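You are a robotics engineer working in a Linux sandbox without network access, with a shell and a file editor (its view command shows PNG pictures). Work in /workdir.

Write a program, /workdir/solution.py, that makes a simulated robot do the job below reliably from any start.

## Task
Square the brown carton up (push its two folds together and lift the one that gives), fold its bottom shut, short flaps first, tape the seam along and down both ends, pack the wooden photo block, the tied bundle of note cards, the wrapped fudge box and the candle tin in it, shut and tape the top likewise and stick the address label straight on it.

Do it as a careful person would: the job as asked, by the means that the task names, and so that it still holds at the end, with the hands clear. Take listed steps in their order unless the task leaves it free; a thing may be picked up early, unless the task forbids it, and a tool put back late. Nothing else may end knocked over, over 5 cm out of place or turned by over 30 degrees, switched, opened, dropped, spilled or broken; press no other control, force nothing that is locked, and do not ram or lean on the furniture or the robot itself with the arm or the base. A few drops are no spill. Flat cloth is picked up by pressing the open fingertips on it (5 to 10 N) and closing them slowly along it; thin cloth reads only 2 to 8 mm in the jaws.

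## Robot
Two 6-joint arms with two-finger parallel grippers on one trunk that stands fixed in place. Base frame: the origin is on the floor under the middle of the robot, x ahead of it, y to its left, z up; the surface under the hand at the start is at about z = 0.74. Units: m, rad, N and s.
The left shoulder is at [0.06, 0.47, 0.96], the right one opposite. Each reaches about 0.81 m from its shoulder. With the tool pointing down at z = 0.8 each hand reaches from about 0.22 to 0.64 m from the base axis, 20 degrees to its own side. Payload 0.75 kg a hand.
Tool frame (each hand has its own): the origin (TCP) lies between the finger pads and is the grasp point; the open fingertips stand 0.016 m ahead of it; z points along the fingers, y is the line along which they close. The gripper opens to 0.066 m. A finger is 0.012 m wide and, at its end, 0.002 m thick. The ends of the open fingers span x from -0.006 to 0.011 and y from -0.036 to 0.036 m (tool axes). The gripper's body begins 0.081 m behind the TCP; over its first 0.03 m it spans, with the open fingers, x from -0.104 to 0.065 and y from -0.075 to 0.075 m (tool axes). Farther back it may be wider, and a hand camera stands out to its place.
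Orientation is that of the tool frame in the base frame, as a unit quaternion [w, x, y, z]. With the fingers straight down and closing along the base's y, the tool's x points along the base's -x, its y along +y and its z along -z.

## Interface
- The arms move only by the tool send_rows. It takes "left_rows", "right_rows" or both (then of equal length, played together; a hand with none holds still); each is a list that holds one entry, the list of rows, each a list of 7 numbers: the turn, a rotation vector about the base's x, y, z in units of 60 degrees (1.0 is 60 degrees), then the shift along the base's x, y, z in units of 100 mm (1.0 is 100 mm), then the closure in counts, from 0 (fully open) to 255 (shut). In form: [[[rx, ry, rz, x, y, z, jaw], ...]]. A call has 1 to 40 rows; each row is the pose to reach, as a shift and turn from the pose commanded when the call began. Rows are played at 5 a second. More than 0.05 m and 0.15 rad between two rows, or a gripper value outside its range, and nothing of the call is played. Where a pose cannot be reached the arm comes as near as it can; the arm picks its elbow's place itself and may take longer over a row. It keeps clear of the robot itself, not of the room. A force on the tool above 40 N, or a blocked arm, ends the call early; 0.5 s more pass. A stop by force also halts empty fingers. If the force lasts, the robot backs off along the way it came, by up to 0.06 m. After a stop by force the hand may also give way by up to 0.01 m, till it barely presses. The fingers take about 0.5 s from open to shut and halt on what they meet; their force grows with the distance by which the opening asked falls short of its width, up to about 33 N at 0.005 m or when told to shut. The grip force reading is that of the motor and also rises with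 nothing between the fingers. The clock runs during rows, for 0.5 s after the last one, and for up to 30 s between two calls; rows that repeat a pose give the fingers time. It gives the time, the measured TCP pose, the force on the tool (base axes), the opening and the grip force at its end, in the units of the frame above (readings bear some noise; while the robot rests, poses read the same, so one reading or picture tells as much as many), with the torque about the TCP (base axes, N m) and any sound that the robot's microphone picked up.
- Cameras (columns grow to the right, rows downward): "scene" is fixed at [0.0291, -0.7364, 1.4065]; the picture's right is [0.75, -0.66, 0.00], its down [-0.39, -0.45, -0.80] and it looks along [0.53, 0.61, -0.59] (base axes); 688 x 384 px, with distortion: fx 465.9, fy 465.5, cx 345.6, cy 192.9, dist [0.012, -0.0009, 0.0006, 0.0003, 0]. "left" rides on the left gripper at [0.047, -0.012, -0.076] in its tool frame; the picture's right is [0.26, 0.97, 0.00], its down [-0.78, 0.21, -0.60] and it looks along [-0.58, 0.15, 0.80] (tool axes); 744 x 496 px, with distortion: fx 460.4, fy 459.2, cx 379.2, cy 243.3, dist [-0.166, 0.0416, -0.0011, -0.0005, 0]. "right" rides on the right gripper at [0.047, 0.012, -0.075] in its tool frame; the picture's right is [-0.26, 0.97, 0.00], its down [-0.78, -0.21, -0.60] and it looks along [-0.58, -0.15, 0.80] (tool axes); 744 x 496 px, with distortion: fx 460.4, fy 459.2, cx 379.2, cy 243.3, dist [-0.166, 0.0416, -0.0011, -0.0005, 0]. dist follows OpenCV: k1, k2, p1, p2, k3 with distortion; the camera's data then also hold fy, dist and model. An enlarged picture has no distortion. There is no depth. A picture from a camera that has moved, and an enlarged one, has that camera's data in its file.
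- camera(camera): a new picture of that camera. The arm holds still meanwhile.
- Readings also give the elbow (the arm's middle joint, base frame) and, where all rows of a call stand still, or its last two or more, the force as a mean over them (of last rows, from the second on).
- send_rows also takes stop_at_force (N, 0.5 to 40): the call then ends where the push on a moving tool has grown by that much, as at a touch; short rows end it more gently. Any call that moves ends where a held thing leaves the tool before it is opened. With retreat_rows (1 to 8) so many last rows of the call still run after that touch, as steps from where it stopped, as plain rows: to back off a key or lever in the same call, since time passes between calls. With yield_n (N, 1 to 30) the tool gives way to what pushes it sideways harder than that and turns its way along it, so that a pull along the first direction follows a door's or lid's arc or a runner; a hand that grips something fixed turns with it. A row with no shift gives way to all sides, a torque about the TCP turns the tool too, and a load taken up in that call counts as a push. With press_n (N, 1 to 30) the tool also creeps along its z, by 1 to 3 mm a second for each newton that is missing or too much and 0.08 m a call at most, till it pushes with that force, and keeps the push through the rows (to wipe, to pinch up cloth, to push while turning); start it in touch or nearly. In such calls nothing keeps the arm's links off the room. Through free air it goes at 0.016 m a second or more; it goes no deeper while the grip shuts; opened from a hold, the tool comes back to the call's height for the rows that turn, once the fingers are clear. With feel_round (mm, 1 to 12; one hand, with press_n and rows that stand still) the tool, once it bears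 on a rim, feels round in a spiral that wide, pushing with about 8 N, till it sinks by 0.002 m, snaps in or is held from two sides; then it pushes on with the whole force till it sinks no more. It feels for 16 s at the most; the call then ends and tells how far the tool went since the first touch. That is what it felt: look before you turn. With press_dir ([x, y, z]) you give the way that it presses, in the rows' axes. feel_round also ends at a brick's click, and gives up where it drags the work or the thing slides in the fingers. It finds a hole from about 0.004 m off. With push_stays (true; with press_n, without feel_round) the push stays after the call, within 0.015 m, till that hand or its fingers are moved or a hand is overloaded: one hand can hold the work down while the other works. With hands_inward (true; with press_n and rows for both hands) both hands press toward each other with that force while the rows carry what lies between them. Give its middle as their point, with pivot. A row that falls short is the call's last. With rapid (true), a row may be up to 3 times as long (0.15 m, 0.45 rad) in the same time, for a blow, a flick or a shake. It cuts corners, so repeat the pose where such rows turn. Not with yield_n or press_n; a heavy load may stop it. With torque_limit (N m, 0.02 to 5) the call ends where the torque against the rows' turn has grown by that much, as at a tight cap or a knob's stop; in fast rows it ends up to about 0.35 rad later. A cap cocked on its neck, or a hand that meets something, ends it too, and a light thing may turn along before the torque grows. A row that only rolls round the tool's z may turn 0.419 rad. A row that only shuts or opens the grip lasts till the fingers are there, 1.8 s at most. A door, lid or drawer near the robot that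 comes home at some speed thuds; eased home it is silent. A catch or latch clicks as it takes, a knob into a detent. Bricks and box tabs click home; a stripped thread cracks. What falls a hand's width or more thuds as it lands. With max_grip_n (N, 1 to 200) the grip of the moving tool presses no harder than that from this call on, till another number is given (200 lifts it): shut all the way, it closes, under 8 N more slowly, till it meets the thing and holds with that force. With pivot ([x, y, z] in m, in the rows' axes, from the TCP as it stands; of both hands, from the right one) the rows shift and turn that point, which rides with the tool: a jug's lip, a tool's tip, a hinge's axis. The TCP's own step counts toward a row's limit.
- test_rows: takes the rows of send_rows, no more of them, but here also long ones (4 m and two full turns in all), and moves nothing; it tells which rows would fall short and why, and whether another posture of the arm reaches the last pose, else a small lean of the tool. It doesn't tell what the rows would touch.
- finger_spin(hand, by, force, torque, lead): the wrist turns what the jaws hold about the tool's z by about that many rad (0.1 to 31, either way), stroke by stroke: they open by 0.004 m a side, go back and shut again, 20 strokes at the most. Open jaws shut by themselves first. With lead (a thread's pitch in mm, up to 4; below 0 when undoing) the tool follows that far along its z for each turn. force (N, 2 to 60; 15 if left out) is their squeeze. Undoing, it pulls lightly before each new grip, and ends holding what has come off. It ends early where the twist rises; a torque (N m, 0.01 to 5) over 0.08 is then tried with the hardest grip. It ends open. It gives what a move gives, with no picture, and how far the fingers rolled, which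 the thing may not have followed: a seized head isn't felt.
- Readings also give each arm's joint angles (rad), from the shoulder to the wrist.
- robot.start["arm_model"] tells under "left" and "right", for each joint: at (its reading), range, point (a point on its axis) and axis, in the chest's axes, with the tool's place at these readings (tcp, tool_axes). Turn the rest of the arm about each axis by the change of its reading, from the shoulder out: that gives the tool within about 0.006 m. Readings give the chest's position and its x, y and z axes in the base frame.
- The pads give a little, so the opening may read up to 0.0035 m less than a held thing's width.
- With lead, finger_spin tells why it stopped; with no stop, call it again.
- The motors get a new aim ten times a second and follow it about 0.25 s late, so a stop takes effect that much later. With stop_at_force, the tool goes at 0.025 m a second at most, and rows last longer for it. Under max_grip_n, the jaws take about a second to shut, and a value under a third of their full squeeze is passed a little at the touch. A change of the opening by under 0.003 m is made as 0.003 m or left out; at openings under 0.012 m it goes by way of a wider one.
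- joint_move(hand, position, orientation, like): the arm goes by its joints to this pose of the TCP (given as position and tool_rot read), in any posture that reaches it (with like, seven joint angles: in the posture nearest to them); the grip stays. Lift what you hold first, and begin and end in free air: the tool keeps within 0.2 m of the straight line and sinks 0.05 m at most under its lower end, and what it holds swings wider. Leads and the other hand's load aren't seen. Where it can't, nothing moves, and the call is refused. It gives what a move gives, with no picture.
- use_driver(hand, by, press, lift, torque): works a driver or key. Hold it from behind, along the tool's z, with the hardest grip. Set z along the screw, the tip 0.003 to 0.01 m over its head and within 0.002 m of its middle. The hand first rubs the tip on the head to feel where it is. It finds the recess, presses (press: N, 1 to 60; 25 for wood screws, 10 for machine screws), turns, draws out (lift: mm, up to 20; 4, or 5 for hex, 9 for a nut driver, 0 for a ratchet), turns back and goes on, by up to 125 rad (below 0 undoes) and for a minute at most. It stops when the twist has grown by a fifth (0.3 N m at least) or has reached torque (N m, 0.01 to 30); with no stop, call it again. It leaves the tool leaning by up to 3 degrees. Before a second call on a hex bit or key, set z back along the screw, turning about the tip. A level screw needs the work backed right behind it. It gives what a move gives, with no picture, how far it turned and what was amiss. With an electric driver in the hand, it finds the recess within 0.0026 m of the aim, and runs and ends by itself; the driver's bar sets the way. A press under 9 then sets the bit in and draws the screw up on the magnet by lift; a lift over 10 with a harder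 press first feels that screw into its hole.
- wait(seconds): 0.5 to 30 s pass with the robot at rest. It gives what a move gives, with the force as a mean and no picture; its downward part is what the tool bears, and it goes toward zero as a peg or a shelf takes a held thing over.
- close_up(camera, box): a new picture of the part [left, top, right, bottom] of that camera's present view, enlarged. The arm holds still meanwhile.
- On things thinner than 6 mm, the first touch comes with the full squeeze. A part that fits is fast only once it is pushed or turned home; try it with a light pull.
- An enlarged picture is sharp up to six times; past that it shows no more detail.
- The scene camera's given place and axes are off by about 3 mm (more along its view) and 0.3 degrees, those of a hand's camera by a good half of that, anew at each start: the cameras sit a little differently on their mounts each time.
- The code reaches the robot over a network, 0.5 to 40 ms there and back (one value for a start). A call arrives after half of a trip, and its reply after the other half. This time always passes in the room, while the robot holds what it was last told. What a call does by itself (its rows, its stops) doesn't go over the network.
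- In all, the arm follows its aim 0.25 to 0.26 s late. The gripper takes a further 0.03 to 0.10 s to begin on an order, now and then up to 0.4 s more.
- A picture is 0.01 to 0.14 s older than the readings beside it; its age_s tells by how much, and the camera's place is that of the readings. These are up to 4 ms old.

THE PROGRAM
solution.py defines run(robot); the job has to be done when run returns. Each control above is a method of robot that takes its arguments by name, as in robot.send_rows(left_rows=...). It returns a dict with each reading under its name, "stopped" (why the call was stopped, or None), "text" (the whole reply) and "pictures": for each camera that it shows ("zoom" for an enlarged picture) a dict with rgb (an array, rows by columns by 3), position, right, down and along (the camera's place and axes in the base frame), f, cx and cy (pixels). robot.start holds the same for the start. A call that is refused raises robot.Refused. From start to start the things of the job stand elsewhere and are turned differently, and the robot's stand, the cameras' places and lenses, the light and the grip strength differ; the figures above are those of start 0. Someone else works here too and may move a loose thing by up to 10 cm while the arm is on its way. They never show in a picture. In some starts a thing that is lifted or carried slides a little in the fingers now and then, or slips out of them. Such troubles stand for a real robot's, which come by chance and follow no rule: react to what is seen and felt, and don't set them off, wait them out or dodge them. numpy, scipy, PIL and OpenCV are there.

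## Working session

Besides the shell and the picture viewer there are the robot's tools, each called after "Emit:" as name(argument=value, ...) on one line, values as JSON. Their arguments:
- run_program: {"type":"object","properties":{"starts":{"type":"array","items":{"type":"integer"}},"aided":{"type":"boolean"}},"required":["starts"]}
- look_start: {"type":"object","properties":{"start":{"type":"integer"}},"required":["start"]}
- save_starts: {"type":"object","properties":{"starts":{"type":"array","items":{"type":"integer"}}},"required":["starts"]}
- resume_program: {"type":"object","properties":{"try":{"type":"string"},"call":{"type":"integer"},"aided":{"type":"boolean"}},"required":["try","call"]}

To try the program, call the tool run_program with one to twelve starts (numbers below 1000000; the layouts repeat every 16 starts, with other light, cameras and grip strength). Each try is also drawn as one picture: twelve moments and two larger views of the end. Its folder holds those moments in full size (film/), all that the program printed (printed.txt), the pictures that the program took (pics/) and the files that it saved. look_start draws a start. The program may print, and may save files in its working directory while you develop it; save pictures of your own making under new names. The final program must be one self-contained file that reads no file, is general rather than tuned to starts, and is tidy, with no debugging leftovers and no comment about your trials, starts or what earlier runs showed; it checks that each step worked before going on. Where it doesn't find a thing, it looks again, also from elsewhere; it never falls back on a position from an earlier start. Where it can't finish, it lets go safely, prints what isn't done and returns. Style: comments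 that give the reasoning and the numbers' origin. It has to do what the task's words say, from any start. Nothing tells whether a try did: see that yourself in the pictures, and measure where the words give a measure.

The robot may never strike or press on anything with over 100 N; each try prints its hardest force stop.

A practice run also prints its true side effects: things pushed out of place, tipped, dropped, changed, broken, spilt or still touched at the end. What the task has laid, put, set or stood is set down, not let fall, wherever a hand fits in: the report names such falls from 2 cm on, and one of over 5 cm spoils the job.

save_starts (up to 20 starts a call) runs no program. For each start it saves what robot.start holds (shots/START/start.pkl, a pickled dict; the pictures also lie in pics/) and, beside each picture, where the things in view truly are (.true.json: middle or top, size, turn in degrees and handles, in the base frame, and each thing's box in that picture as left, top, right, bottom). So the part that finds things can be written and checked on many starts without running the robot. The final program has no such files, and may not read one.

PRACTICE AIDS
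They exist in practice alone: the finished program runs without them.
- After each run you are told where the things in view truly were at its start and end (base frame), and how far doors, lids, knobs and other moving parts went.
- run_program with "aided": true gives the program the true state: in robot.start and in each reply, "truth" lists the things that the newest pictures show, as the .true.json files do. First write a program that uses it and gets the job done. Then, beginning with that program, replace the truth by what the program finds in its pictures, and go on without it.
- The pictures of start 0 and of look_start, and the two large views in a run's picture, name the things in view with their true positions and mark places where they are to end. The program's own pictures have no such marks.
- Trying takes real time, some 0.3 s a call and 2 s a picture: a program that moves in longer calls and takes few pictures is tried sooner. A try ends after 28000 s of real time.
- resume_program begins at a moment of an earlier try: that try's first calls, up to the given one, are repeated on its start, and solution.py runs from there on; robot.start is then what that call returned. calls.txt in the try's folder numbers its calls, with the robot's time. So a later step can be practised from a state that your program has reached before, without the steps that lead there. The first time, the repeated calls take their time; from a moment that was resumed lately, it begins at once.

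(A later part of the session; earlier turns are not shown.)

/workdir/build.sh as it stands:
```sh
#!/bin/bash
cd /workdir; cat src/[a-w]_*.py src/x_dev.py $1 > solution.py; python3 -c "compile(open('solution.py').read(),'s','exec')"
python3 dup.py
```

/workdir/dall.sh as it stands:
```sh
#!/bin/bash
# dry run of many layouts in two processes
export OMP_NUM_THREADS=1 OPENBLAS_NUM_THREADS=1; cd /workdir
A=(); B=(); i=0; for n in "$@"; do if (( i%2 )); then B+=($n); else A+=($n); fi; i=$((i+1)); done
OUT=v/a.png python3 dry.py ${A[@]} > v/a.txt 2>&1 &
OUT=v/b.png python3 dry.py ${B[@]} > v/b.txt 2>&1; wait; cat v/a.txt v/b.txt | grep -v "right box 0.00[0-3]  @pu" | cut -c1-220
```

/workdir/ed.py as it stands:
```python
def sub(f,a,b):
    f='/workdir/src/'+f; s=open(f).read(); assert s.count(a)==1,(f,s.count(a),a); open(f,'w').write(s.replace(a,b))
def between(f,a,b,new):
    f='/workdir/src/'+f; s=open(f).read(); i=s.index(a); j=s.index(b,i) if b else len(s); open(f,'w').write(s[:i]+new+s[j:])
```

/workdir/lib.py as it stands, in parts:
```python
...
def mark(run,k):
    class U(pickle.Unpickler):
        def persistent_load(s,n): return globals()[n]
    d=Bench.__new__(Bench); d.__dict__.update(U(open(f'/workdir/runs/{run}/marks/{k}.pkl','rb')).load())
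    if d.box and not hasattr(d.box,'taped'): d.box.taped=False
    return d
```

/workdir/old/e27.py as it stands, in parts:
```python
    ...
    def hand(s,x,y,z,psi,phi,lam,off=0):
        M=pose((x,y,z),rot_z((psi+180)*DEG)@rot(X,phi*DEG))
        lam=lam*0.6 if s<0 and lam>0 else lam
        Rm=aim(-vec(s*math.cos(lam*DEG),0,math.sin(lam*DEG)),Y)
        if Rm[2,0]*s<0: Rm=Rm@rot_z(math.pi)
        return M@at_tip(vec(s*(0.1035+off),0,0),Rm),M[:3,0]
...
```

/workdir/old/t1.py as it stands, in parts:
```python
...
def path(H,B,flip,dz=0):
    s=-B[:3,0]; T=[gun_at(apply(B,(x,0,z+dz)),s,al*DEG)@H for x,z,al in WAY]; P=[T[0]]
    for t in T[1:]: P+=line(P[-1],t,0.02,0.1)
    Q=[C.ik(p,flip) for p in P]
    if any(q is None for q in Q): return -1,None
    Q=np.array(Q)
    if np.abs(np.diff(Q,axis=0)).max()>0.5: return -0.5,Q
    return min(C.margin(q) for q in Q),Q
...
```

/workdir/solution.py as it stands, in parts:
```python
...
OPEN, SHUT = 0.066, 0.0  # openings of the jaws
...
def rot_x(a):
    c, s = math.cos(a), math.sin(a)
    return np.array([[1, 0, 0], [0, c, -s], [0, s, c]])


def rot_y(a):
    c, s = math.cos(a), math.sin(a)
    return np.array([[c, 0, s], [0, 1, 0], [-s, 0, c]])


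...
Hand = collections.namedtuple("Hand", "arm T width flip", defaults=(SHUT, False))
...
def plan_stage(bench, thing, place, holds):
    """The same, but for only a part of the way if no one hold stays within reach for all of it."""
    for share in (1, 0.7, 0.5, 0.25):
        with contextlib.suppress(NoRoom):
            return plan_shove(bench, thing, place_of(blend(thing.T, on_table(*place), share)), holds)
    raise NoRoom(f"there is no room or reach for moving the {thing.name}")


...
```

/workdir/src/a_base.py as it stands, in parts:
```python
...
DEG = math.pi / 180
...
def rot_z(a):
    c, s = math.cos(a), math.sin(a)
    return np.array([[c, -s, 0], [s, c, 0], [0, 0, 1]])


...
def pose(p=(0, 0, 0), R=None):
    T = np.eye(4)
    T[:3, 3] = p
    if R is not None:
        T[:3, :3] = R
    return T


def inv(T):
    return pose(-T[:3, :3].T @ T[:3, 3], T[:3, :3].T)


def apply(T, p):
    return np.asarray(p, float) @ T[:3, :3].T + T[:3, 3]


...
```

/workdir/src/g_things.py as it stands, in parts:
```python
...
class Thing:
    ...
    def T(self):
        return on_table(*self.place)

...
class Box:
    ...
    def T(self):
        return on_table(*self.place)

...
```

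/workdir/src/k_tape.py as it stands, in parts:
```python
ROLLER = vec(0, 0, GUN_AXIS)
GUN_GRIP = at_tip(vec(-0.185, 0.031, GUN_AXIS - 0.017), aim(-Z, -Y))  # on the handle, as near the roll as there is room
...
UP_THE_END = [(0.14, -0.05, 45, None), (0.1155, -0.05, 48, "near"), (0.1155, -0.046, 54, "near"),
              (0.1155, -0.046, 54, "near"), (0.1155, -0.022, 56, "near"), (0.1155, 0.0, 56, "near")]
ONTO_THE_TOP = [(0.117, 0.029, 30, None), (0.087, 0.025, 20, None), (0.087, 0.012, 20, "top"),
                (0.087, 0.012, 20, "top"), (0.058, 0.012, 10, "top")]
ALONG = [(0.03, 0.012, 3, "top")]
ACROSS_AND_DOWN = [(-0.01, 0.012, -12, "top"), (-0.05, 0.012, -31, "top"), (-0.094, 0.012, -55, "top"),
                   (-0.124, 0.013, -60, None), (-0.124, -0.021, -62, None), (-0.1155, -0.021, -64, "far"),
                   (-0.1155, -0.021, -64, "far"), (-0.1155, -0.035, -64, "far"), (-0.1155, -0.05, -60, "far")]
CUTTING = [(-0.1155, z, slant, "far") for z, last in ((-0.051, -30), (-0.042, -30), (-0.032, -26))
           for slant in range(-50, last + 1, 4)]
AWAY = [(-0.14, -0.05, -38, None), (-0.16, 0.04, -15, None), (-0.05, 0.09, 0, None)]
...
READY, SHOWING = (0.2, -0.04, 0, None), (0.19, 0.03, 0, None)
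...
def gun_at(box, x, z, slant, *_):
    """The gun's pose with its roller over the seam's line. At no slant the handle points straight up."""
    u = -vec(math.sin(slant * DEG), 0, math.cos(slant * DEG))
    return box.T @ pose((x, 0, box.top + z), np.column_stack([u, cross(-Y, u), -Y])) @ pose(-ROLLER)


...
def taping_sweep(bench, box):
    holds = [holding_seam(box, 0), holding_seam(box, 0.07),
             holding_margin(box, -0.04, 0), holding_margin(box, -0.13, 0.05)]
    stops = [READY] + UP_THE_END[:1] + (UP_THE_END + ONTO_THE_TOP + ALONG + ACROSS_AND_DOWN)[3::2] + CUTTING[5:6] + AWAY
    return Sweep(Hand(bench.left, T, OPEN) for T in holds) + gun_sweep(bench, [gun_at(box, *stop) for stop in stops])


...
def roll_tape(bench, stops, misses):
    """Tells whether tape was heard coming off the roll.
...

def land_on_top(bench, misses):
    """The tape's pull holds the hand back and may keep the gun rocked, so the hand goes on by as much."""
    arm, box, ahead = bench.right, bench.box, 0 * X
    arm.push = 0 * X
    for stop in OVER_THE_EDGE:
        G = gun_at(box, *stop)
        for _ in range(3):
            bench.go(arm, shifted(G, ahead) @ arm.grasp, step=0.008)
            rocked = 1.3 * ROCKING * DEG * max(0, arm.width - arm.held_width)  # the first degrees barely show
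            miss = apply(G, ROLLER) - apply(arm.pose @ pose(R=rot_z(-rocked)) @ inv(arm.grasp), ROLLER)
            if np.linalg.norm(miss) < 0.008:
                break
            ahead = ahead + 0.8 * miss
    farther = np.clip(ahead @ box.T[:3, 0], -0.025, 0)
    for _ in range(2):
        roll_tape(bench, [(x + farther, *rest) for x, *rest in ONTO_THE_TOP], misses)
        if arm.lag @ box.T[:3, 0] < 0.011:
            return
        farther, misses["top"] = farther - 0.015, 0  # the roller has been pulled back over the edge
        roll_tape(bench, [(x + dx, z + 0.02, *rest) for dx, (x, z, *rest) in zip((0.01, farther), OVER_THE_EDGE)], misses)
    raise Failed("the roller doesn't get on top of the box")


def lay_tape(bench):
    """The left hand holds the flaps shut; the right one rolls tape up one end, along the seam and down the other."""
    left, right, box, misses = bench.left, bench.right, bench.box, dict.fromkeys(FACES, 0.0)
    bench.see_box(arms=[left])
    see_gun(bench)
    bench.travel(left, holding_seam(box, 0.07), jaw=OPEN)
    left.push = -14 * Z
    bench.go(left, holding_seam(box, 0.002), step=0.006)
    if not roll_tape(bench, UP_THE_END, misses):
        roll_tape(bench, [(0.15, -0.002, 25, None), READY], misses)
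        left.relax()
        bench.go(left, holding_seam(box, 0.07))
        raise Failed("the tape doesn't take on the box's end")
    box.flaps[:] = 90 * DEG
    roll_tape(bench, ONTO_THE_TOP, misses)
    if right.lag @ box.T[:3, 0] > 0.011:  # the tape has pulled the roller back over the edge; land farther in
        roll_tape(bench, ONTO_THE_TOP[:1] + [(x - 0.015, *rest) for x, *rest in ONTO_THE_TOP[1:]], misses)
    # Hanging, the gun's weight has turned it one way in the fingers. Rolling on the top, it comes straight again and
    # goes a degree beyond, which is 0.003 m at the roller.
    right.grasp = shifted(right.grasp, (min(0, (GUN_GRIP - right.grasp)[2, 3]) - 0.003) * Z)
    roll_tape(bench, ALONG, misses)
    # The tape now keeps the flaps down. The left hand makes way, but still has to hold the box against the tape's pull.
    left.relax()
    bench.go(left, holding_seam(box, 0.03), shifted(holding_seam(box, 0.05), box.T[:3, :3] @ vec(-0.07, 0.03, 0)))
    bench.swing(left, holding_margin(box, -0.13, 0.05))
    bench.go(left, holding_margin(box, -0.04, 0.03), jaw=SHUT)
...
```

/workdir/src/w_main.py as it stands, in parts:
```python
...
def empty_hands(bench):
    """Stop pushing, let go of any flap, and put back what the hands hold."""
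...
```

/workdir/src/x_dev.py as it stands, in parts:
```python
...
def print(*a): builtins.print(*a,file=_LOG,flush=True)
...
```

```bash
cd /workdir && export OMP_NUM_THREADS=1 && python3 - <<'EOF'
from ed import *
f='k_tape.py'
sub(f,'''ONTO_THE_TOP = [(0.117, 0.029, 30, None), (0.087, 0.025, 20, None), (0.087, 0.012, 20, "top"),
                (0.087, 0.012, 20, "top"), (0.058, 0.012, 10, "top")]
''','''OVER_THE_EDGE = [(0.117, 0.029, 30, None), (0.087, 0.025, 20, None)]
ONTO_THE_TOP = [(0.087, 0.012, 20, "top"), (0.087, 0.012, 20, "top"), (0.058, 0.012, 10, "top")]
''')
sub(f,'''    stops = [READY] + UP_THE_END[:1] + (UP_THE_END + ONTO_THE_TOP + ALONG + ACROSS_AND_DOWN)[3::2] + CUTTING[5:6] + AWAY
''','''    rolling = UP_THE_END + OVER_THE_EDGE + ONTO_THE_TOP + ALONG + ACROSS_AND_DOWN
    stops = [READY] + rolling[:1] + rolling[3::2] + CUTTING[5:6] + AWAY
''')
sub(f,'''    roll_tape(bench, ONTO_THE_TOP, misses)
    if right.lag @ box.T[:3, 0] > 0.011:  # the tape has pulled the roller back over the edge; land farther in
        roll_tape(bench, ONTO_THE_TOP[:1] + [(x - 0.015, *rest) for x, *rest in ONTO_THE_TOP[1:]], misses)
''','''    land_on_top(bench, misses)
''')
between(f,'''    for _ in range(2):
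        roll_tape(bench, [(x + farther''','''def lay_tape(bench):''','''    roll_tape(bench, [(x + farther, *rest) for x, *rest in ONTO_THE_TOP], misses)
    if arm.lag @ box.T[:3, 0] > 0.011:  # the tape has pulled the roller back over the edge; land farther in
        again = [(x + farther - 0.015, *rest) for x, *rest in OVER_THE_EDGE[1:] + ONTO_THE_TOP]
        roll_tape(bench, OVER_THE_EDGE[:1] + again, misses)


''')
EOF
awk 'length>120' src/[a-w]_*.py; ./build.sh; (time ./dall.sh 0 1) 2>&1 | tail -20; cat src/d_arm.py
```

```text
   raising (0.38, -0.48, 10, 6)
   raising (0.38, -0.57, 7.5, 2)
   right ease 0.025 [-0.28  0.38  1.83  2.98 -0.91 -0.11] @travel:146<grip_handle:104<take_gun:120
   right ease 0.029 [-0.28  0.41  1.84  2.97 -0.87 -0.11] @grip_handle:106<take_gun:120<tape_once:325
   right trunk 0.018  @roll_tape:225<lay_tape:280<tape_once:326
   right ease 0.022 [-0.28  0.36  1.82  2.98 -0.93 -0.12] @return_gun:144<empty_hands:71<tape_once:327
    calls 575 rows 4358 pics 69 picks 12 cpu 47
layout 1
    {'gun': [0.596, -0.466, -5.0], 'flat': [0.39, -0.06, -90.0, -65.0], 'work': [0.375, -0.02, -50.0], 'turn': [0.39, -0.0, -90.0], 'pack': [0.375, -0.25, -50.0]}
   raising (0.42, -0.48, 7.5, 2)
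   raising (0.38, -0.48, 5, 2)
   right ease 0.034 [ 0.18  0.26  2.03  3.03 -0.88  0.34] @travel:146<grip_handle:104<take_gun:120
   right ease 0.037 [ 0.18  0.29  2.04  3.03 -0.84  0.34] @grip_handle:106<take_gun:120<tape_once:325
   right trunk 0.018  @roll_tape:225<lay_tape:280<tape_once:326
   right ease 0.031 [ 0.18  0.24  2.02  3.03 -0.91  0.34] @return_gun:144<empty_hands:71<tape_once:327
    calls 588 rows 4497 pics 70 picks 13 cpu 39

real	0m47.689s
user	1m24.632s
sys	0m1.502s


# A soft joint comes to rest short of its aim: by its friction (rad, against the way it last moved) and by its
# share of the weight (rad per N m). Both are this arm type's figures, from commanded against read angles.
FRICTION_LAG = vec(4.3, 11.0, 9.3, 3.5, 2.7, 5.5) * 1e-3
WEIGHT_LAG = vec(0.0, 2.0, 2.1, 12.0, 7.7, 0.0) * 1e-3
SOFTNESS = vec(13.5, 4.0, 4.5, 13.0, 6.0, 50.0) * 1e-3  # rad per N m that a joint gives under a push


def at_tip(p, R):
    """The tool pose that puts the fingertips at p."""
    return pose(p - R[:, 2] * TIP, R)


def tip_of(T):
    return T[:3, 3] + T[:3, 2] * TIP


def hand_at(p, toward_x, toward_y, closing):
    """The fingertips at p, pointing down, with the hand leaning toward x and y by these angles (degrees)."""
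    return at_tip(vec(*p), aim(-vec(math.tan(toward_x * DEG), math.tan(toward_y * DEG), 1), closing))


def joint_gap(a, b):
    """The length of a move by the joints; the first three carry the hand farther."""
    return np.abs((b - a) * vec(1.6, 1.6, 1.6, 1, 1, 1)).max(-1)


def joint_line(a, b, step=0.12):
    """Joint angles from a (left out) to b, by default in steps that fit a row each."""
    return np.linspace(a, b, max(1, math.ceil(joint_gap(a, b) / step)) + 1)[1:]


def quaternion(R):
    x, y, z, w = Rotation.from_matrix(R).as_quat()
    return [float(w), float(x), float(y), float(z)]


class Arm:
    """One arm. `read` and `cmd` are in the motors' terms; `pose` and `goal` are true poses in the room."""

    def __init__(self, side, start):
        self.side = side
        self.motors, self.chain = (Chain(start["arm_model"][side], np.array(start["chest position"]), side)
                                   for _ in range(2))  # as the readings have it, and as it truly stands
        self.offset = np.zeros(6)  # true minus read joint angles, found by calibration
        self.way = np.zeros(6)  # -1..1: the way each joint last moved
        self.trim = np.zeros(6)  # what settling has added to the command
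        self.carry()
        self.relax()
        self.jaw = OPEN
        self.astray = True  # the robot's commanded pose is known only roughly; at the start the arm has sagged from it
        self.take(start)
        self.mount = inv(self.read) @ View(start["pictures"][side]).T
        self.rest()

    def take(self, reply):
        s = self.side
        w, x, y, z = reply[s + "_tool_rot"]
        self.read = pose(reply[s + "_position"], Rotation.from_quat([x, y, z, w]).as_matrix())
        joints = np.delete(np.array(reply[s + "_joint angles"]), 2) * self.chain.sign
        self.flip = joints[4] < 0
        q = self.motors.ik(self.read, self.flip)
        self.q_read = joints if q is None or np.abs(q - joints).max() > 0.02 else q
        self.force = np.array(reply[s + "_contact_force"])
        self.torque = np.array(reply[s + "_ft_torque"])
        self.width = reply[s + "_gripper_width"]

    @property
    def q(self):
        return self.q_read + self.offset

    @property
    def pose(self):
        return self.chain.fk(self.q)

    @property
    def tip(self):
        return tip_of(self.pose)

    @property
    def lag(self):
        """How far the tool is from where it was sent."""
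        return self.pose[:3, 3] - self.goal[:3, 3]

    def rest(self):
        """The commanded pose is the measured one, as after a stop."""
        self.cmd, self.goal, self.q_goal = self.read.copy(), self.pose, self.q
        self.way, self.trim = np.zeros(6), np.zeros(6)

    def ease(self, T, flip=False):
        """How far the joints stay from their limits at this pose (rad); below 0 it is out of reach."""
        q = self.chain.ik(T, flip)
        return -1.0 if q is None else min(self.chain.margin(q - self.offset), abs(q[4]) - 0.15)

    def skin(self, q, width):
        """Points on the hand, on what it holds and round the forearm, which is about 0.07 m thick."""
        elbow, wrist, T, axes = self.chain.links(q)
        forearm = np.linspace(wrist, elbow, 7)[:, None] + 0.038 * np.array([-Z, axes[1], -axes[1]])
        return np.r_[apply(T, np.r_[HAND_SKIN, finger_skin(width), self.held]), forearm.reshape(-1, 3)]

    @property
    def solids(self):
        elbow, wrist, T, _ = self.chain.links(self.q)
        back, half, thick = np.transpose(FINGER)
        fingers = [block(-np.interp(b, back, half), np.interp(b, back, half),
                         *sorted(side * (self.width / 2 + vec(0, np.interp(b, back, thick)))), TIP - b, TIP - b + 0.023)
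                   for b in (0.023, 0.046, 0.069, 0.092) for side in (-1, 1)]
        return put(HAND + fingers, T) + [rod(wrist, elbow, 0.04), rod(elbow, self.chain.shoulder, 0.045)]

    def carry(self, thing=None, grasp=np.eye(4), load=0.0):
        """Note what the hand holds, the tool's pose in that thing's axes, and its mass."""
        self.thing, self.grasp, self.load = thing, grasp, load
        parts = put(thing.parts, inv(grasp)) if thing else []
        self.held = np.concatenate([part.skin(0.03) for part in parts] or [np.zeros((0, 3))])
        self.load_at = self.held.mean(0) if thing else np.zeros(3)

    @property
    def cargo(self):
        return put(self.thing.parts, self.pose @ inv(self.grasp)) if self.thing else []

    def relax(self):
        self.push, self.push_at = np.zeros(3), vec(0, 0, TIP)  # the force that the tool is to exert, and where

    def command(self, T):
        """The motor angles to ask for so that the tool comes to rest at the true pose T."""
        q = self.chain.ik(T, self.flip)
        if q is None or self.chain.margin(q - self.offset) < -0.1:
            raise Failed(f"the {self.side} arm can't reach {np.round(T[:3, 3], 3)}")
        self.way = np.clip(self.way + (q - self.q_goal) / 0.003, -1, 1)
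        self.trim *= np.exp(-np.abs(q - self.q_goal) / 0.1)
        self.goal, self.q_goal = T, q
        sag = WEIGHT_LAG * self.chain.weight_torques(q, self.load, self.load_at)
        give = SOFTNESS * self.chain.push_torques(q, self.push, self.push_at)
        q = q - self.offset - sag + give + FRICTION_LAG * self.way + self.trim
        return np.clip(q, self.chain.low + 0.01, self.chain.high - 0.01)


class Rig:
    """The robot: both arms, moved by true poses, and the cameras."""

    def __init__(self, robot):
        self.robot = robot
        self.left, self.right = self.arms = [Arm(side, robot.start) for side in SIDES]
        self.heard = ""  # the sounds of the last call

    def call(self, name, **args):
        try:
            reply = getattr(self.robot, name)(**args)
        except self.robot.Refused as why:
            raise Failed(f"the robot refuses a call ({why})") from why
        self.heard = "".join(row for row in reply["text"].split("\n") if row.startswith("heard"))
        if "left_position" in reply:
            for arm in self.arms:
                arm.take(reply)
        return reply

    def play(self, paths, jaws=None, pushes=None, **options):
        """Move arms along lists of true poses, together; `jaws` gives new openings, `pushes` a push for each pose."""
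        count = max(len(p) for p in paths.values())
        jaws = {arm: (jaws or {}).get(arm, arm.jaw) for arm in paths}
        steps = []
        last = {arm: arm.cmd for arm in paths}
        for i in range(count):
            for arm in pushes or ():
                arm.push = pushes[arm][i]
            to = {arm: arm.motors.fk(arm.command(p[min(i, len(p) - 1)])) for arm, p in paths.items()}
            # A row may be 0.05 m and 0.15 rad long.
            n = max(len(line(last[arm], to[arm], 0.048, 0.145)) for arm in paths)
            steps += [{arm: blend(last[arm], to[arm], (k + 1) / n) for arm in paths} for k in range(n)]
            last = to
        for i in range(0, len(steps), 40):
            args = {}
            for arm in paths:
                rows = [np.r_[rotvec(s[arm][:3, :3] @ arm.cmd[:3, :3].T) / (60 * DEG),
                              (s[arm][:3, 3] - arm.cmd[:3, 3]) * 10, round(255 * (1 - jaws[arm] / OPEN))].tolist()
                        for s in steps[i:i + 40]]
                args[arm.side + "_rows"] = [rows]
            reply = self.call("send_rows", **args, **options)
            for arm in paths:
                arm.cmd, arm.jaw = steps[i:i + 40][-1][arm], jaws[arm]
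            self.check(reply)

    def check(self, reply):
        if reply["stopped"] or "out of reach" in reply["text"]:
            for arm in self.arms:
                arm.rest()
                arm.astray = True
            raise Failed(f"a move ended early: {reply['stopped'] or 'out of reach'}")

    def go(self, arm, *poses, step=0.025, turn=0.1, jaw=None, **options):
        """Straight lines through the poses."""
        path = []
        for T in poses:
            path += line(path[-1] if path else arm.goal, T, step, turn)
        self.play({arm: path}, None if jaw is None else {arm: jaw}, **options)

    def both(self, left, right, step=0.025, turn=0.1, jaws=None, **options):
        goals = dict(zip(self.arms, (left, right)))
        n = max(len(line(arm.goal, T, step, turn)) for arm, T in goals.items())
        self.play({arm: [blend(arm.goal, T, (i + 1) / n) for i in range(n)] for arm, T in goals.items()},
                  jaws, **options)

    def shift(self, arm, d, **options):
        self.go(arm, shifted(arm.goal, d), **options)

    def grip(self, arm, jaw, **options):
        self.play({arm: [arm.goal]}, {arm: jaw}, **options)

    def swing(self, arm, T):
        """Through free air by the joints, which keeps off the wrist's singular line."""
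        q = arm.chain.ik(T, arm.flip)
        if q is None:
            raise Failed(f"the {arm.side} arm can't reach {np.round(T[:3, 3], 3)}")
        self.play({arm: [arm.chain.fk(p) for p in joint_line(arm.q_goal, q)]})

    def jump(self, arm, q):
        """A short joint_move. It can bend the wrist the other way, and it sets the commanded pose anew."""
        before, arm.flip = arm.flip, q[4] < 0
        try:
            asked = arm.command(arm.chain.fk(q))
        finally:
            arm.flip = before
        T, like = arm.motors.fk(asked), np.insert(asked * arm.chain.sign, 2, 0).tolist()
        reply = self.call("joint_move", hand=arm.side, position=T[:3, 3].tolist(), orientation=quaternion(T[:3, :3]),
                          like=like)
        arm.cmd, arm.astray = T, False
        self.check(reply)

    def regain(self):
        """Make sure that the commanded poses are known. Where that is refused, the measured pose is near enough."""
        for arm in self.arms:
            if arm.astray:
                try:
                    self.jump(arm, arm.q - vec(0, 0.05, 0, 0, 0, 0))
                except Failed:
                    arm.rest()

    def settle(self, *arms, within=0.0015, tries=2):
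        """In free air: trim the command until the readings say that the tool is at its goal."""
        for _ in range(tries):
            off = [arm for arm in arms if np.linalg.norm(arm.lag) > within]
            if not off:
                return
            for arm in off:
                miss = np.clip(arm.q_goal - arm.q, -0.04, 0.04)
                # A joint that must turn back has to cross its friction band first.
                back = (miss * arm.way < 0) & (np.abs(miss) > 0.002)
                arm.trim += np.where(miss * arm.way < 0, 0, 0.8 * miss)
                arm.way = np.where(back, 0.8 * np.sign(miss), arm.way)
            self.play({arm: [arm.goal] for arm in off})

    def look(self, source):
        """A picture from an arm's camera or, with None, from the scene camera; a hand's has its true pose."""
        name = source.side if source else "scene"
        return self.placed(View(self.call("camera", camera=name)["pictures"][name]), source)

    def zoom(self, source, box):
        reply = self.call("close_up", camera=source.side if source else "scene", box=[int(b) for b in box])
        return self.placed(View(reply["pictures"]["zoom"]), source)

    def placed(self, view, source):
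        view.arm = source
        if source:
            view.q_read, view.width = source.q_read.copy(), source.width
            view.T = source.pose @ source.mount
        return view
```

```bash
cd /workdir && export OMP_NUM_THREADS=1 && grep -n "def attempt" -A22 src/h_bench.py; grep -n "def recover" -A22 src/h_bench.py; cat lib.py | head -40; cat > /tmp/t.py <<'EOF'
import sys; sys.path.insert(0,'/workdir')
from lib import *
d=mark('105_start106',13)
import lib
S=lib.__dict__
box=d.box
G=gun_at(box,0.117,0.029,30)
T=G@GUN_GRIP
r=apply(T@pose(R=rot_z(-5*DEG))@inv(GUN_GRIP),ROLLER)-apply(G,ROLLER)
print('rocked roller in box axes',r@box.T[:3,:3])
EOF
python3 /tmp/t.py
```

```text
274:    def attempt(self, action, *args, tries=4):
275-        """Do an action that begins with a look, and do it again if it goes wrong."""
276-        why = None
277-        while True:
278-            try:
279-                if why:
280-                    self.recover(why)
281-                return action(self, *args)
282-            except Failed as trouble:
283-                why = trouble
284-                tries -= 0.4 if isinstance(why, Moved) else 1
285-                if tries <= 0 or isinstance(why, NoRoom):
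286-                    raise
287-
288-    def recover(self, why):
289-        """Get back to where any step can begin: nothing pushed, the hands empty, and all things' places known."""
290-        empty_hands(self)
291-        for ware in self.wares:
292-            if ware.guessed:
293-                find_fallen(self, ware)
294-        self.see_wares()
295-        with contextlib.suppress(Failed):  # the job may not need it any more
296-            fetch_gun(self)
288:    def recover(self, why):
289-        """Get back to where any step can begin: nothing pushed, the hands empty, and all things' places known."""
290-        empty_hands(self)
291-        for ware in self.wares:
292-            if ware.guessed:
293-                find_fallen(self, ware)
294-        self.see_wares()
295-        with contextlib.suppress(Failed):  # the job may not need it any more
296-            fetch_gun(self)
297-
298-
299-# Camera places as for the calibration, in a row over the table.
300-SURVEY_EYES = {"left": [(0.36, 0.33, 1.17, 0), (0.36, 0.2, 1.17, 0), (0.36, 0.07, 1.17, 0)],
301-               "right": [(0.36, -0.12, 1.2, 0), (0.36, -0.3, 1.2, 10), (0.36, -0.48, 1.2, -20), (0.36, -0.64, 1.2, 0)]}
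302-
303-
304-def survey(bench):
305-    """Calibrate the arms and find the table and all the things."""
306-    slanted, steep = calibrate(bench), []
307-    for moved in ((0, 0, 0, 0), (-0.04, 0, -0.05, 20), (0.04, 0, -0.08, -20)):
308-        eyes = {side: np.add(places, moved) for side, places in SURVEY_EYES.items()}
309-        steep += tour(bench, eyes, lambda eye: vec(eye[0] + 0.05, eye[1], TABLE))
310-        bench.grey = {arm.side: table_grey([view for view in steep if view.arm is arm]) for arm in bench.arms}
import json,pickle,glob,os,sys,time
from PIL import Image
for _f in sorted(glob.glob('/workdir/src/[a-w]_*.py')): exec(compile(open(_f).read(),_f,'exec'))
np.set_printoptions(suppress=True,precision=4,linewidth=200)
def load(path):
    j=json.load(open(path.replace('.png','.json'))); j['rgb']=np.array(Image.open(path).convert('RGB')); return View(j)
def save(a,f='/workdir/v/m.png'): Image.fromarray(a).save(f)
class FakeRobot:
    def __init__(s,start): s.start=start
def fake_rig(n=0): return Rig(FakeRobot(pickle.load(open(f'/workdir/shots/{n}/start.pkl','rb'))))
def tile(ims,cols,w=None,f='/workdir/v/m.png'):
    if w: ims=[cv2.resize(i,(w,int(i.shape[0]*w/i.shape[1])),interpolation=cv2.INTER_AREA) for i in ims]
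    H=max(i.shape[0] for i in ims);W=max(i.shape[1] for i in ims); M=np.zeros((H*((len(ims)+cols-1)//cols),W*cols,3),np.uint8)
    for k,i in enumerate(ims): M[(k//cols)*H:(k//cols)*H+i.shape[0],(k%cols)*W:(k%cols)*W+i.shape[1]]=i if i.ndim==3 else i[...,None]
    save(M,f)
def views(run,rig=None):
    out=[]
    for f in sorted(glob.glob(f'/workdir/runs/{run}/views/*.pkl')):
        v=View.__new__(View); v.__dict__.update(pickle.load(open(f,'rb'))); v.rgb=cv2.imdecode(v.rgb,1); v.n=int(os.path.basename(f)[:4]); v.side=v.arm
        if v.arm:
            a=type('A',(),{})(); a.mount=v.mount; a.side=v.arm; v.arm=a
        out.append(v)
    return out
def last(): return sorted(os.listdir('/workdir/runs'))[-1]
def ortho(v,F,u0,u1,v0,v1,res=0.0005,grid=0.01):
    us=np.arange(u0,u1,res); vs=np.arange(v1,v0,-res)
    P=apply(F,np.stack(np.broadcast_arrays(us[None,:],vs[:,None],0.0),-1)); uv=v.project(P).astype(np.float32)
    im=cv2.remap(v.rgb,uv[...,0],uv[...,1],cv2.INTER_CUBIC)
    if grid:
        for a in np.arange(math.ceil(u0/grid),u1/grid):
            for b in np.arange(math.ceil(v0/grid),v1/grid):
                big=a%5==0 and b%5==0; c=(int(round((a*grid-u0)/res)),int(round((v1-b*grid)/res))); cv2.circle(im,c,2 if big else 1,(0,255,0) if big else (0,255,255),-1)
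                if big: cv2.putText(im,f'{a*grid*1000:.0f},{b*grid*1000:.0f}',(c[0]+2,c[1]-3),0,0.33,(0,255,0))
    return im
def overlay(v,parts,col=(0,255,0),im=None):
    im=v.rgb.copy() if im is None else im; eye=v.T[:3,3]
    for k,p in enumerate(parts):
        e=apply(p.T,p.edges(eye,0.006))
        if not len(e): continue
        keep=np.ones(len(e),bool)
rocked roller in box axes [ 0.0131  0.     -0.0099]
```

```bash
cd /workdir && export OMP_NUM_THREADS=1 && python3 - <<'EOF'
from ed import *
sub('h_bench.py','''all things' places known."""
        empty_hands(self)
''','''all things' places known."""
        print(f"Trying again, as {why}.")
        empty_hands(self)
''')
EOF
grep -E "RETRY|FAILED|END|saw tape gun" runs/105_start106/out.txt | tail -12 | cut -c1-200; grep -n "print" src/[a-w]_*.py | cut -c1-170; head -30 src/a_base.py; wc src/[a-w]_*.py | tail -1
```

```text
[55]   saw tape gun [ 0.637 -0.6    9.799] sup 0.78 col 2.80 err [-0.3  0.6] 0.8 @find<find_things<survey
[124] RETRY: the fingers miss the note cards
[138] RETRY: the fingers miss the note cards
[179] RETRY: the flat carton doesn't follow the fingers
[293]   saw tape gun [ 0.637 -0.599  9.601] sup 0.92 col 2.41 err [-0.5  0.7] 0.6 @confirm<take_gun<tape_once
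[350] RETRY: a move ended early: stopped in row 13 (right hand): the held thing left the tool; the commanded pose is now the measured one
[365]   saw tape gun [ 0.684 -0.192 91.942] sup 0.78 col 2.69 err [1.5 0.1] -0.1 @find<seek<fetch_gun
[662] RETRY: a move ended early: stopped in row 3 (right hand): the held thing left the tool; the commanded pose is now the measured one
[752] FAILED NoRoom('there is no room or reach for moving the tape gun') ['tape_seam:2520', 'attempt:1523', 'tape_once:2507', 'fetch_gun:2369', 'plan_stage:1769']
src/f_sight.py:65:        # Averaging along the piece wipes out grain and print. Steps count relative to the brightness, so that
src/h_bench.py:290:        print(f"Trying again, as {why}.")
src/w_main.py:111:            print(f"Stopped, as {why}. Not done: {', '.join(name for name, _ in STEPS[k:])}.")
import collections
import contextlib
import copy
import functools
import itertools
import math

import numpy as np
import cv2
from scipy.linalg import block_diag
from scipy.sparse.csgraph import shortest_path
from scipy.spatial import cKDTree
from scipy.spatial.transform import Rotation

X, Y, Z = np.eye(3)
DEG = math.pi / 180
SIDES = ("left", "right")
TABLE = 0.74
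OPEN, SHUT = 0.066, 0.0  # openings of the jaws


class Failed(Exception):
    """A step did not work out."""


class Moved(Failed):
    """A thing isn't where it was, so the step has to be planned anew."""


class NoRoom(Failed):
  2898  19046 139741 total
```

```bash
cd /workdir && export OMP_NUM_THREADS=1 && grep -E "tape gun" runs/105_start106/out.txt | tail -5 | cut -c1-200; cat > /tmp/t.py <<'EOF'
import sys; sys.path.insert(0,'/workdir')
from lib import *
d=mark('105_start106',13)
gun,home=d.gun,d.spots['gun']
print(gun.place,home)
holds = [(abs(lean) / 100 + abs(side) / 30 + 4 * (OPEN - jaw), [Hand(arm, GUN_GRIP @ pose(R=R), jaw, flip)])
         for arm in d.arms for flip in (False, True) for lean in (0, -15, 15) for turn in (0, math.pi)
         for side, jaw in [(0, OPEN), (-6, OPEN), (6, OPEN), (0, 0.038), (-10, 0.038), (10, 0.038)]
         for R in [rot_y(lean * DEG) @ rot_x(side * DEG) @ rot_z(turn)]]
t=time.time()
(hand,),st=plan_stage(d,gun,home,holds); print(hand.arm.side,hand.width,hand.flip,len(st),time.time()-t)
EOF
python3 /tmp/t.py 2>&1 | tail -4; cat src/[a-w]_*.py > solution.py; python3 -m pyflakes solution.py 2>&1 | head; python3 -c "
import ast;s=open('solution.py').read();compile(s,'s','exec');print(len(s.splitlines()), 'x_dev' in s, 'truth' in s, 'open(' in s, 'pickle' in s)"; grep -n -i -E "trial|start [0-9]|earlier run|debug|TODO" solution.py; mkdir -p old/src_106 && cp src/*.py old/src_106/
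```

```text
[363]   NOT tape gun [  0.595  -0.417 -76.395] sup 0.49 col 1.65 err [ -87.4 -224.7] 11.6 @find<seek<fetch_gun
[363]   NOT tape gun [ 0.734 -0.361 -0.403] sup 0.48 col 1.68 err [  51.2 -168.7] 87.6 @find<seek<fetch_gun
[363]   NOT tape gun [   0.513   -0.337 -132.383] sup 0.53 col 1.68 err [-169.3 -145.3] -44.4 @find<seek<fetch_gun
[365]   saw tape gun [ 0.684 -0.192 91.942] sup 0.78 col 2.69 err [1.5 0.1] -0.1 @find<seek<fetch_gun
[752] FAILED NoRoom('there is no room or reach for moving the tape gun') ['tape_seam:2520', 'attempt:1523', 'tape_once:2507', 'fetch_gun:2369', 'plan_stage:1769']
[ 0.6839 -0.1918  1.6047] [ 0.6368 -0.5995  0.171 ]
right 0.038 False 2 2.012732982635498
python3.13: No module named pyflakes
2898 False False False False
```

Emit:
run_program(starts=[110,111,112,113,114,115,116,117,118,119,120,121])

```text
start 110: the program ran to its end; ended at 2373 s after 827 calls; force stops 0; side effects: none; picture: runs/106_start110/film.png
truly, at the start (base frame, m): brown carton middle [0.456, -0.062, 0.742], turned -79.0 degrees; wooden photo block middle [0.321, 0.08, 0.752], turned 146.0 degrees; brown carton inside top [0.415, -0.07, 0.813], turned -79.0 degrees; tied bundle of note cards middle [0.445, 0.092, 0.75], turned -95.0 degrees; wrapped fudge box middle [0.303, 0.262, 0.757], turned 26.0 degrees; candle tin middle [0.409, 0.22, 0.757], turned -83.0 degrees; address label middle [0.572, 0.183, 0.815], turned -53.0 degrees; brown carton left bottom flap middle [0.372, -0.047, 0.748], turned to 0.0 degrees (shut 90.0, open 0.0); brown carton front bottom flap middle [0.374, -0.078, 0.742], turned to 0.0 degrees (shut 90.0, open 0.0); brown carton back bottom flap middle [0.4, -0.215, 0.751], turned to 0.0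 degrees (shut 90.0, open 0.0); brown carton left wall middle [0.451, -0.032, 0.748], turned to 2.0 degrees (shut 90.0, open 0.0); brown carton right bottom flap middle [0.409, -0.244, 0.744], turned to -0.0 degrees (shut 90.0, open 0.0); brown carton back wall middle [0.482, -0.2, 0.751], turned to 178.0 degrees (shut 90.0, open 0.0); label feeder middle [0.593, 0.198, 0.777], turned -53.0 degrees; brown carton right wall middle [0.488, -0.229, 0.744], turned to 2.0 degrees (shut 90.0, open 0.0); brown carton left top flap middle [0.529, -0.018, 0.748], turned to 0.0 degrees (shut 90.0, open 0.0)
truly, at the end (base frame, m): brown carton middle [0.4, -0.173, 0.79], turned -87.0 degrees; address label middle [0.324, -0.173, 0.84], turned -179.0 degrees; red tape gun middle [0.432, -0.477, 0.769], turned 10.0 degrees; brown carton right wall middle [0.333, -0.28, 0.79], turned to 88.9 degrees (shut 90.0, open 0.0); brown carton right top flap middle [0.331, -0.244, 0.834], turned to 90.0 degrees (shut 90.0, open 0.0); cardboard base middle [0.491, -0.781, 0.745], turned 58.0 degrees
truly, parts that move: brown carton left bottom flap turns from 90 (shut) to 0 (open) degrees: 0 at the start, 0 to 148.4 on the way, 89.7 at the end; brown carton front bottom flap turns from 90 (shut) to 0 (open) degrees: 0 at the start, 0 to 90.3 on the way, 90 at the end; brown carton back bottom flap turns from 90 (shut) to 0 (open) degrees: 0 at the start, 0 to 90.4 on the way, 90 at the end; brown carton left wall turns from 90 (shut) to 0 (open) degrees: 2 at the start, 2 to 131.4 on the way, 88.9 at the end; brown carton right bottom flap turns from 90 (shut) to 0 (open) degrees: -0 at the start, -0.8 to 148.4 on the way, 89.7 at the end; brown carton back wall turns from 90 (shut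) to 0 (open) degrees: 178 at the start, 48.6 to 178 on the way, 91.1 at the end; brown carton right wall turns from 90 (shut) to 0 (open) degrees: 2 at the start, 2 to 93.6 on the way, 88.9 at the end; brown carton left top flap turns from 90 (shut) to 0 (open) degrees: 0 at the start, 0 to 148.6 on the way, 90 at the end

start 111: the program ran to its end; ended at 2362 s after 814 calls; force stops 0; side effects: none; picture: runs/106_start111/film.png
truly, at the start (base frame, m): brown carton middle [0.412, -0.117, 0.742], turned -108.0 degrees; wooden photo block middle [0.334, 0.068, 0.752], turned -99.0 degrees; brown carton inside top [0.372, -0.103, 0.813], turned -108.0 degrees; tied bundle of note cards middle [0.471, 0.064, 0.75], turned -57.0 degrees; wrapped fudge box middle [0.403, 0.172, 0.757], turned 76.0 degrees; candle tin middle [0.489, 0.232, 0.757], turned 77.0 degrees; address label middle [0.593, 0.147, 0.815], turned -115.0 degrees; brown carton back bottom flap middle [0.288, -0.223, 0.751], turned to 0.0 degrees (shut 90.0, open 0.0); brown carton front bottom flap middle [0.332, -0.09, 0.742], turned to 0.0 degrees (shut 90.0, open 0.0); brown carton back wall middle [0.368, -0.249, 0.751], turned to 178.0 degrees (shut 90.0, open 0.0); brown carton left bottom flap middle [0.345, -0.063, 0.748], turned to 0.0 degrees (shut 90.0, open 0.0); brown carton left wall middle [0.421, -0.088, 0.748], turned to 2.0 degrees (shut 90.0, open 0.0); brown carton back top flap middle [0.448, -0.276, 0.751], turned to 0.0 degrees (shut 90.0, open 0.0); brown carton front top flap middle [0.491, -0.143, 0.742], turned to 0.0 degrees (shut 90.0, open 0.0); brown carton left top flap middle [0.497, -0.113, 0.748], turned to 0.0 degrees (shut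 90.0, open 0.0); red tape gun middle [0.463, -0.478, 0.769], turned 2.0 degrees
truly, at the end (base frame, m): brown carton middle [0.431, -0.032, 0.79], turned -46.0 degrees; address label middle [0.379, -0.08, 0.84], turned -138.0 degrees; red tape gun middle [0.467, -0.478, 0.769], turned 2.0 degrees; cardboard base middle [0.317, -0.806, 0.745], turned 56.0 degrees
truly, parts that move: brown carton back bottom flap turns from 90 (shut) to 0 (open) degrees: 0 at the start, -1 to 90.4 on the way, 90 at the end; brown carton front bottom flap turns from 90 (shut) to 0 (open) degrees: 0 at the start, -0.8 to 90.3 on the way, 90 at the end; brown carton back wall turns from 90 (shut) to 0 (open) degrees: 178 at the start, 49.3 to 178 on the way, 91.9 at the end; brown carton left bottom flap turns from 90 (shut) to 0 (open) degrees: 0 at the start, 0 to 148.3 on the way, 89.7 at the end; brown carton left wall turns from 90 (shut) to 0 (open) degrees: 2 at the start, 2 to 130.7 on the way, 88.1 at the end; brown carton back top flap turns from 90 (shut) to 0 (open) degrees: 0 at the start, -104.8 to 90.3 on the way, 90.1 at the end; brown carton front top flap turns from 90 (shut) to 0 (open) degrees: 0 at the start, -107.4 to 90.4 on the way, 90.3 at the end; brown carton left top flap turns from 90 (shut) to 0 (open) degrees: 0 at the start, 0 to 148 on the way, 90 at the end

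start 112: the program ran to its end; ended at 2374 s after 817 calls; force stops 0; side effects: none; picture: runs/106_start112/film.png
truly, at the start (base frame, m): brown carton middle [0.433, -0.187, 0.742], turned -98.0 degrees; wooden photo block middle [0.381, 0.142, 0.752], turned -179.0 degrees; brown carton inside top [0.391, -0.181, 0.813], turned -98.0 degrees; tied bundle of note cards middle [0.4, 0.016, 0.75], turned -112.0 degrees; wrapped fudge box middle [0.485, 0.18, 0.757], turned 86.0 degrees; candle tin middle [0.301, -0.026, 0.757], turned -81.0 degrees; address label middle [0.538, 0.02, 0.815], turned -74.0 degrees; brown carton left bottom flap middle [0.358, -0.146, 0.748], turned to 0.0 degrees (shut 90.0, open 0.0); brown carton front bottom flap middle [0.35, -0.175, 0.742], turned to 0.0 degrees (shut 90.0, open 0.0); brown carton left wall middle [0.437, -0.157, 0.748], turned to 2.0 degrees (shut 90.0, open 0.0); brown carton back bottom flap middle [0.33, -0.314, 0.751], turned to 0.0 degrees (shut 90.0, open 0.0); brown carton back wall middle [0.413, -0.326, 0.751], turned to 178.0 degrees (shut 90.0, open 0.0); brown carton left top flap middle [0.516, -0.169, 0.748], turned to 0.0 degrees (shut 90.0, open 0.0); brown carton front top flap middle [0.516, -0.199, 0.742], turned to 0.0 degrees (shut 90.0, open 0.0); brown carton right bottom flap middle [0.329, -0.344, 0.744], turned to -0.0 degrees (shut 90.0, open 0.0); brown carton right wall middle [0.408, -0.356, 0.744], turned to 2.0 degrees (shut 90.0, open 0.0)
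truly, at the end (base frame, m): brown carton middle [0.393, -0.23, 0.79], turned -66.0 degrees; address label middle [0.321, -0.261, 0.84], turned -159.0 degrees; brown carton right top flap middle [0.355, -0.32, 0.834], turned to 90.0 degrees (shut 90.0, open 0.0); brown carton right wall middle [0.37, -0.353, 0.79], turned to 89.5 degrees (shut 90.0, open 0.0); brown carton back top flap middle [0.295, -0.275, 0.838], turned to 90.3 degrees (shut 90.0, open 0.0); red tape gun middle [0.486, -0.595, 0.769], turned -4.0 degrees; brown carton back wall middle [0.263, -0.29, 0.79], turned to 90.5 degrees (shut 90.0, open 0.0); brown carton front top flap middle [0.361, -0.245, 0.838], turned to 90.3 degrees (shut 90.0, open 0.0); brown carton left top flap middle [0.301, -0.199, 0.834], turned to 90.0 degrees (shut 90.0, open 0.0)
truly, parts that move: brown carton left bottom flap turns from 90 (shut) to 0 (open) degrees: 0 at the start, 0 to 148.6 on the way, 89.7 at the end; brown carton front bottom flap turns from 90 (shut) to 0 (open) degrees: 0 at the start, 0 to 90.3 on the way, 90 at the end; brown carton left wall turns from 90 (shut) to 0 (open) degrees: 2 at the start, 2 to 132.4 on the way, 89.5 at the end; brown carton back bottom flap turns from 90 (shut) to 0 (open) degrees: 0 at the start, 0 to 90.3 on the way, 90 at the end; brown carton back wall turns from 90 (shut) to 0 (open) degrees: 178 at the start, 47.6 to 178 on the way, 90.5 at the end; brown carton left top flap turns from 90 (shut) to 0 (open) degrees: 0 at the start, 0 to 148.7 on the way, 90 at the end; brown carton front top flap turns from 90 (shut) to 0 (open) degrees: 0 at the start, -108.9 to 90.4 on the way, 90.3 at the end; brown carton right bottom flap turns from 90 (shut) to 0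 (open) degrees: -0 at the start, -1 to 148.7 on the way, 89.7 at the end
Trying again, as a move ended early: stopped in row 24 (right hand): the held thing left the tool; the commanded pose is now the measured one.

start 113: the program ran to its end; ended at 2863 s after 1004 calls; force stops 0; side effects: none; picture: runs/106_start113/film.png
truly, at the start (base frame, m): brown carton middle [0.437, -0.074, 0.742], turned -117.0 degrees; wooden photo block middle [0.345, 0.162, 0.752], turned 94.0 degrees; brown carton inside top [0.4, -0.054, 0.813], turned -117.0 degrees; tied bundle of note cards middle [0.431, 0.298, 0.75], turned 155.0 degrees; wrapped fudge box middle [0.306, 0.262, 0.757], turned 103.0 degrees; candle tin middle [0.455, 0.133, 0.757], turned -135.0 degrees; address label middle [0.566, 0.226, 0.815], turned -75.0 degrees; brown carton front bottom flap middle [0.362, -0.036, 0.742], turned to 0.0 degrees (shut 90.0, open 0.0); brown carton left bottom flap middle [0.379, -0.011, 0.748], turned to 0.0 degrees (shut 90.0, open 0.0); brown carton back bottom flap middle [0.299, -0.16, 0.751], turned to 0.0 degrees (shut 90.0, open 0.0); brown carton left wall middle [0.451, -0.047, 0.748], turned to 2.0 degrees (shut 90.0, open 0.0); brown carton back wall middle [0.374, -0.198, 0.751], turned to 178.0 degrees (shut 90.0, open 0.0); brown carton left top flap middle [0.522, -0.083, 0.748], turned to 0.0 degrees (shut 90.0, open 0.0); brown carton front top flap middle [0.512, -0.111, 0.742], turned to 0.0 degrees (shut 90.0, open 0.0); brown carton back top flap middle [0.449, -0.236, 0.751], turned to 0.0 degrees (shut 90.0, open 0.0); label feeder middle [0.591, 0.233, 0.777], turned -75.0 degrees
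truly, at the end (base frame, m): brown carton middle [0.401, -0.092, 0.79], turned -90.0 degrees; address label middle [0.324, -0.091, 0.84], turned -180.0 degrees; red tape gun middle [0.463, -0.42, 0.769], turned -7.0 degrees; cardboard base middle [0.483, -0.749, 0.745], turned 121.0 degrees
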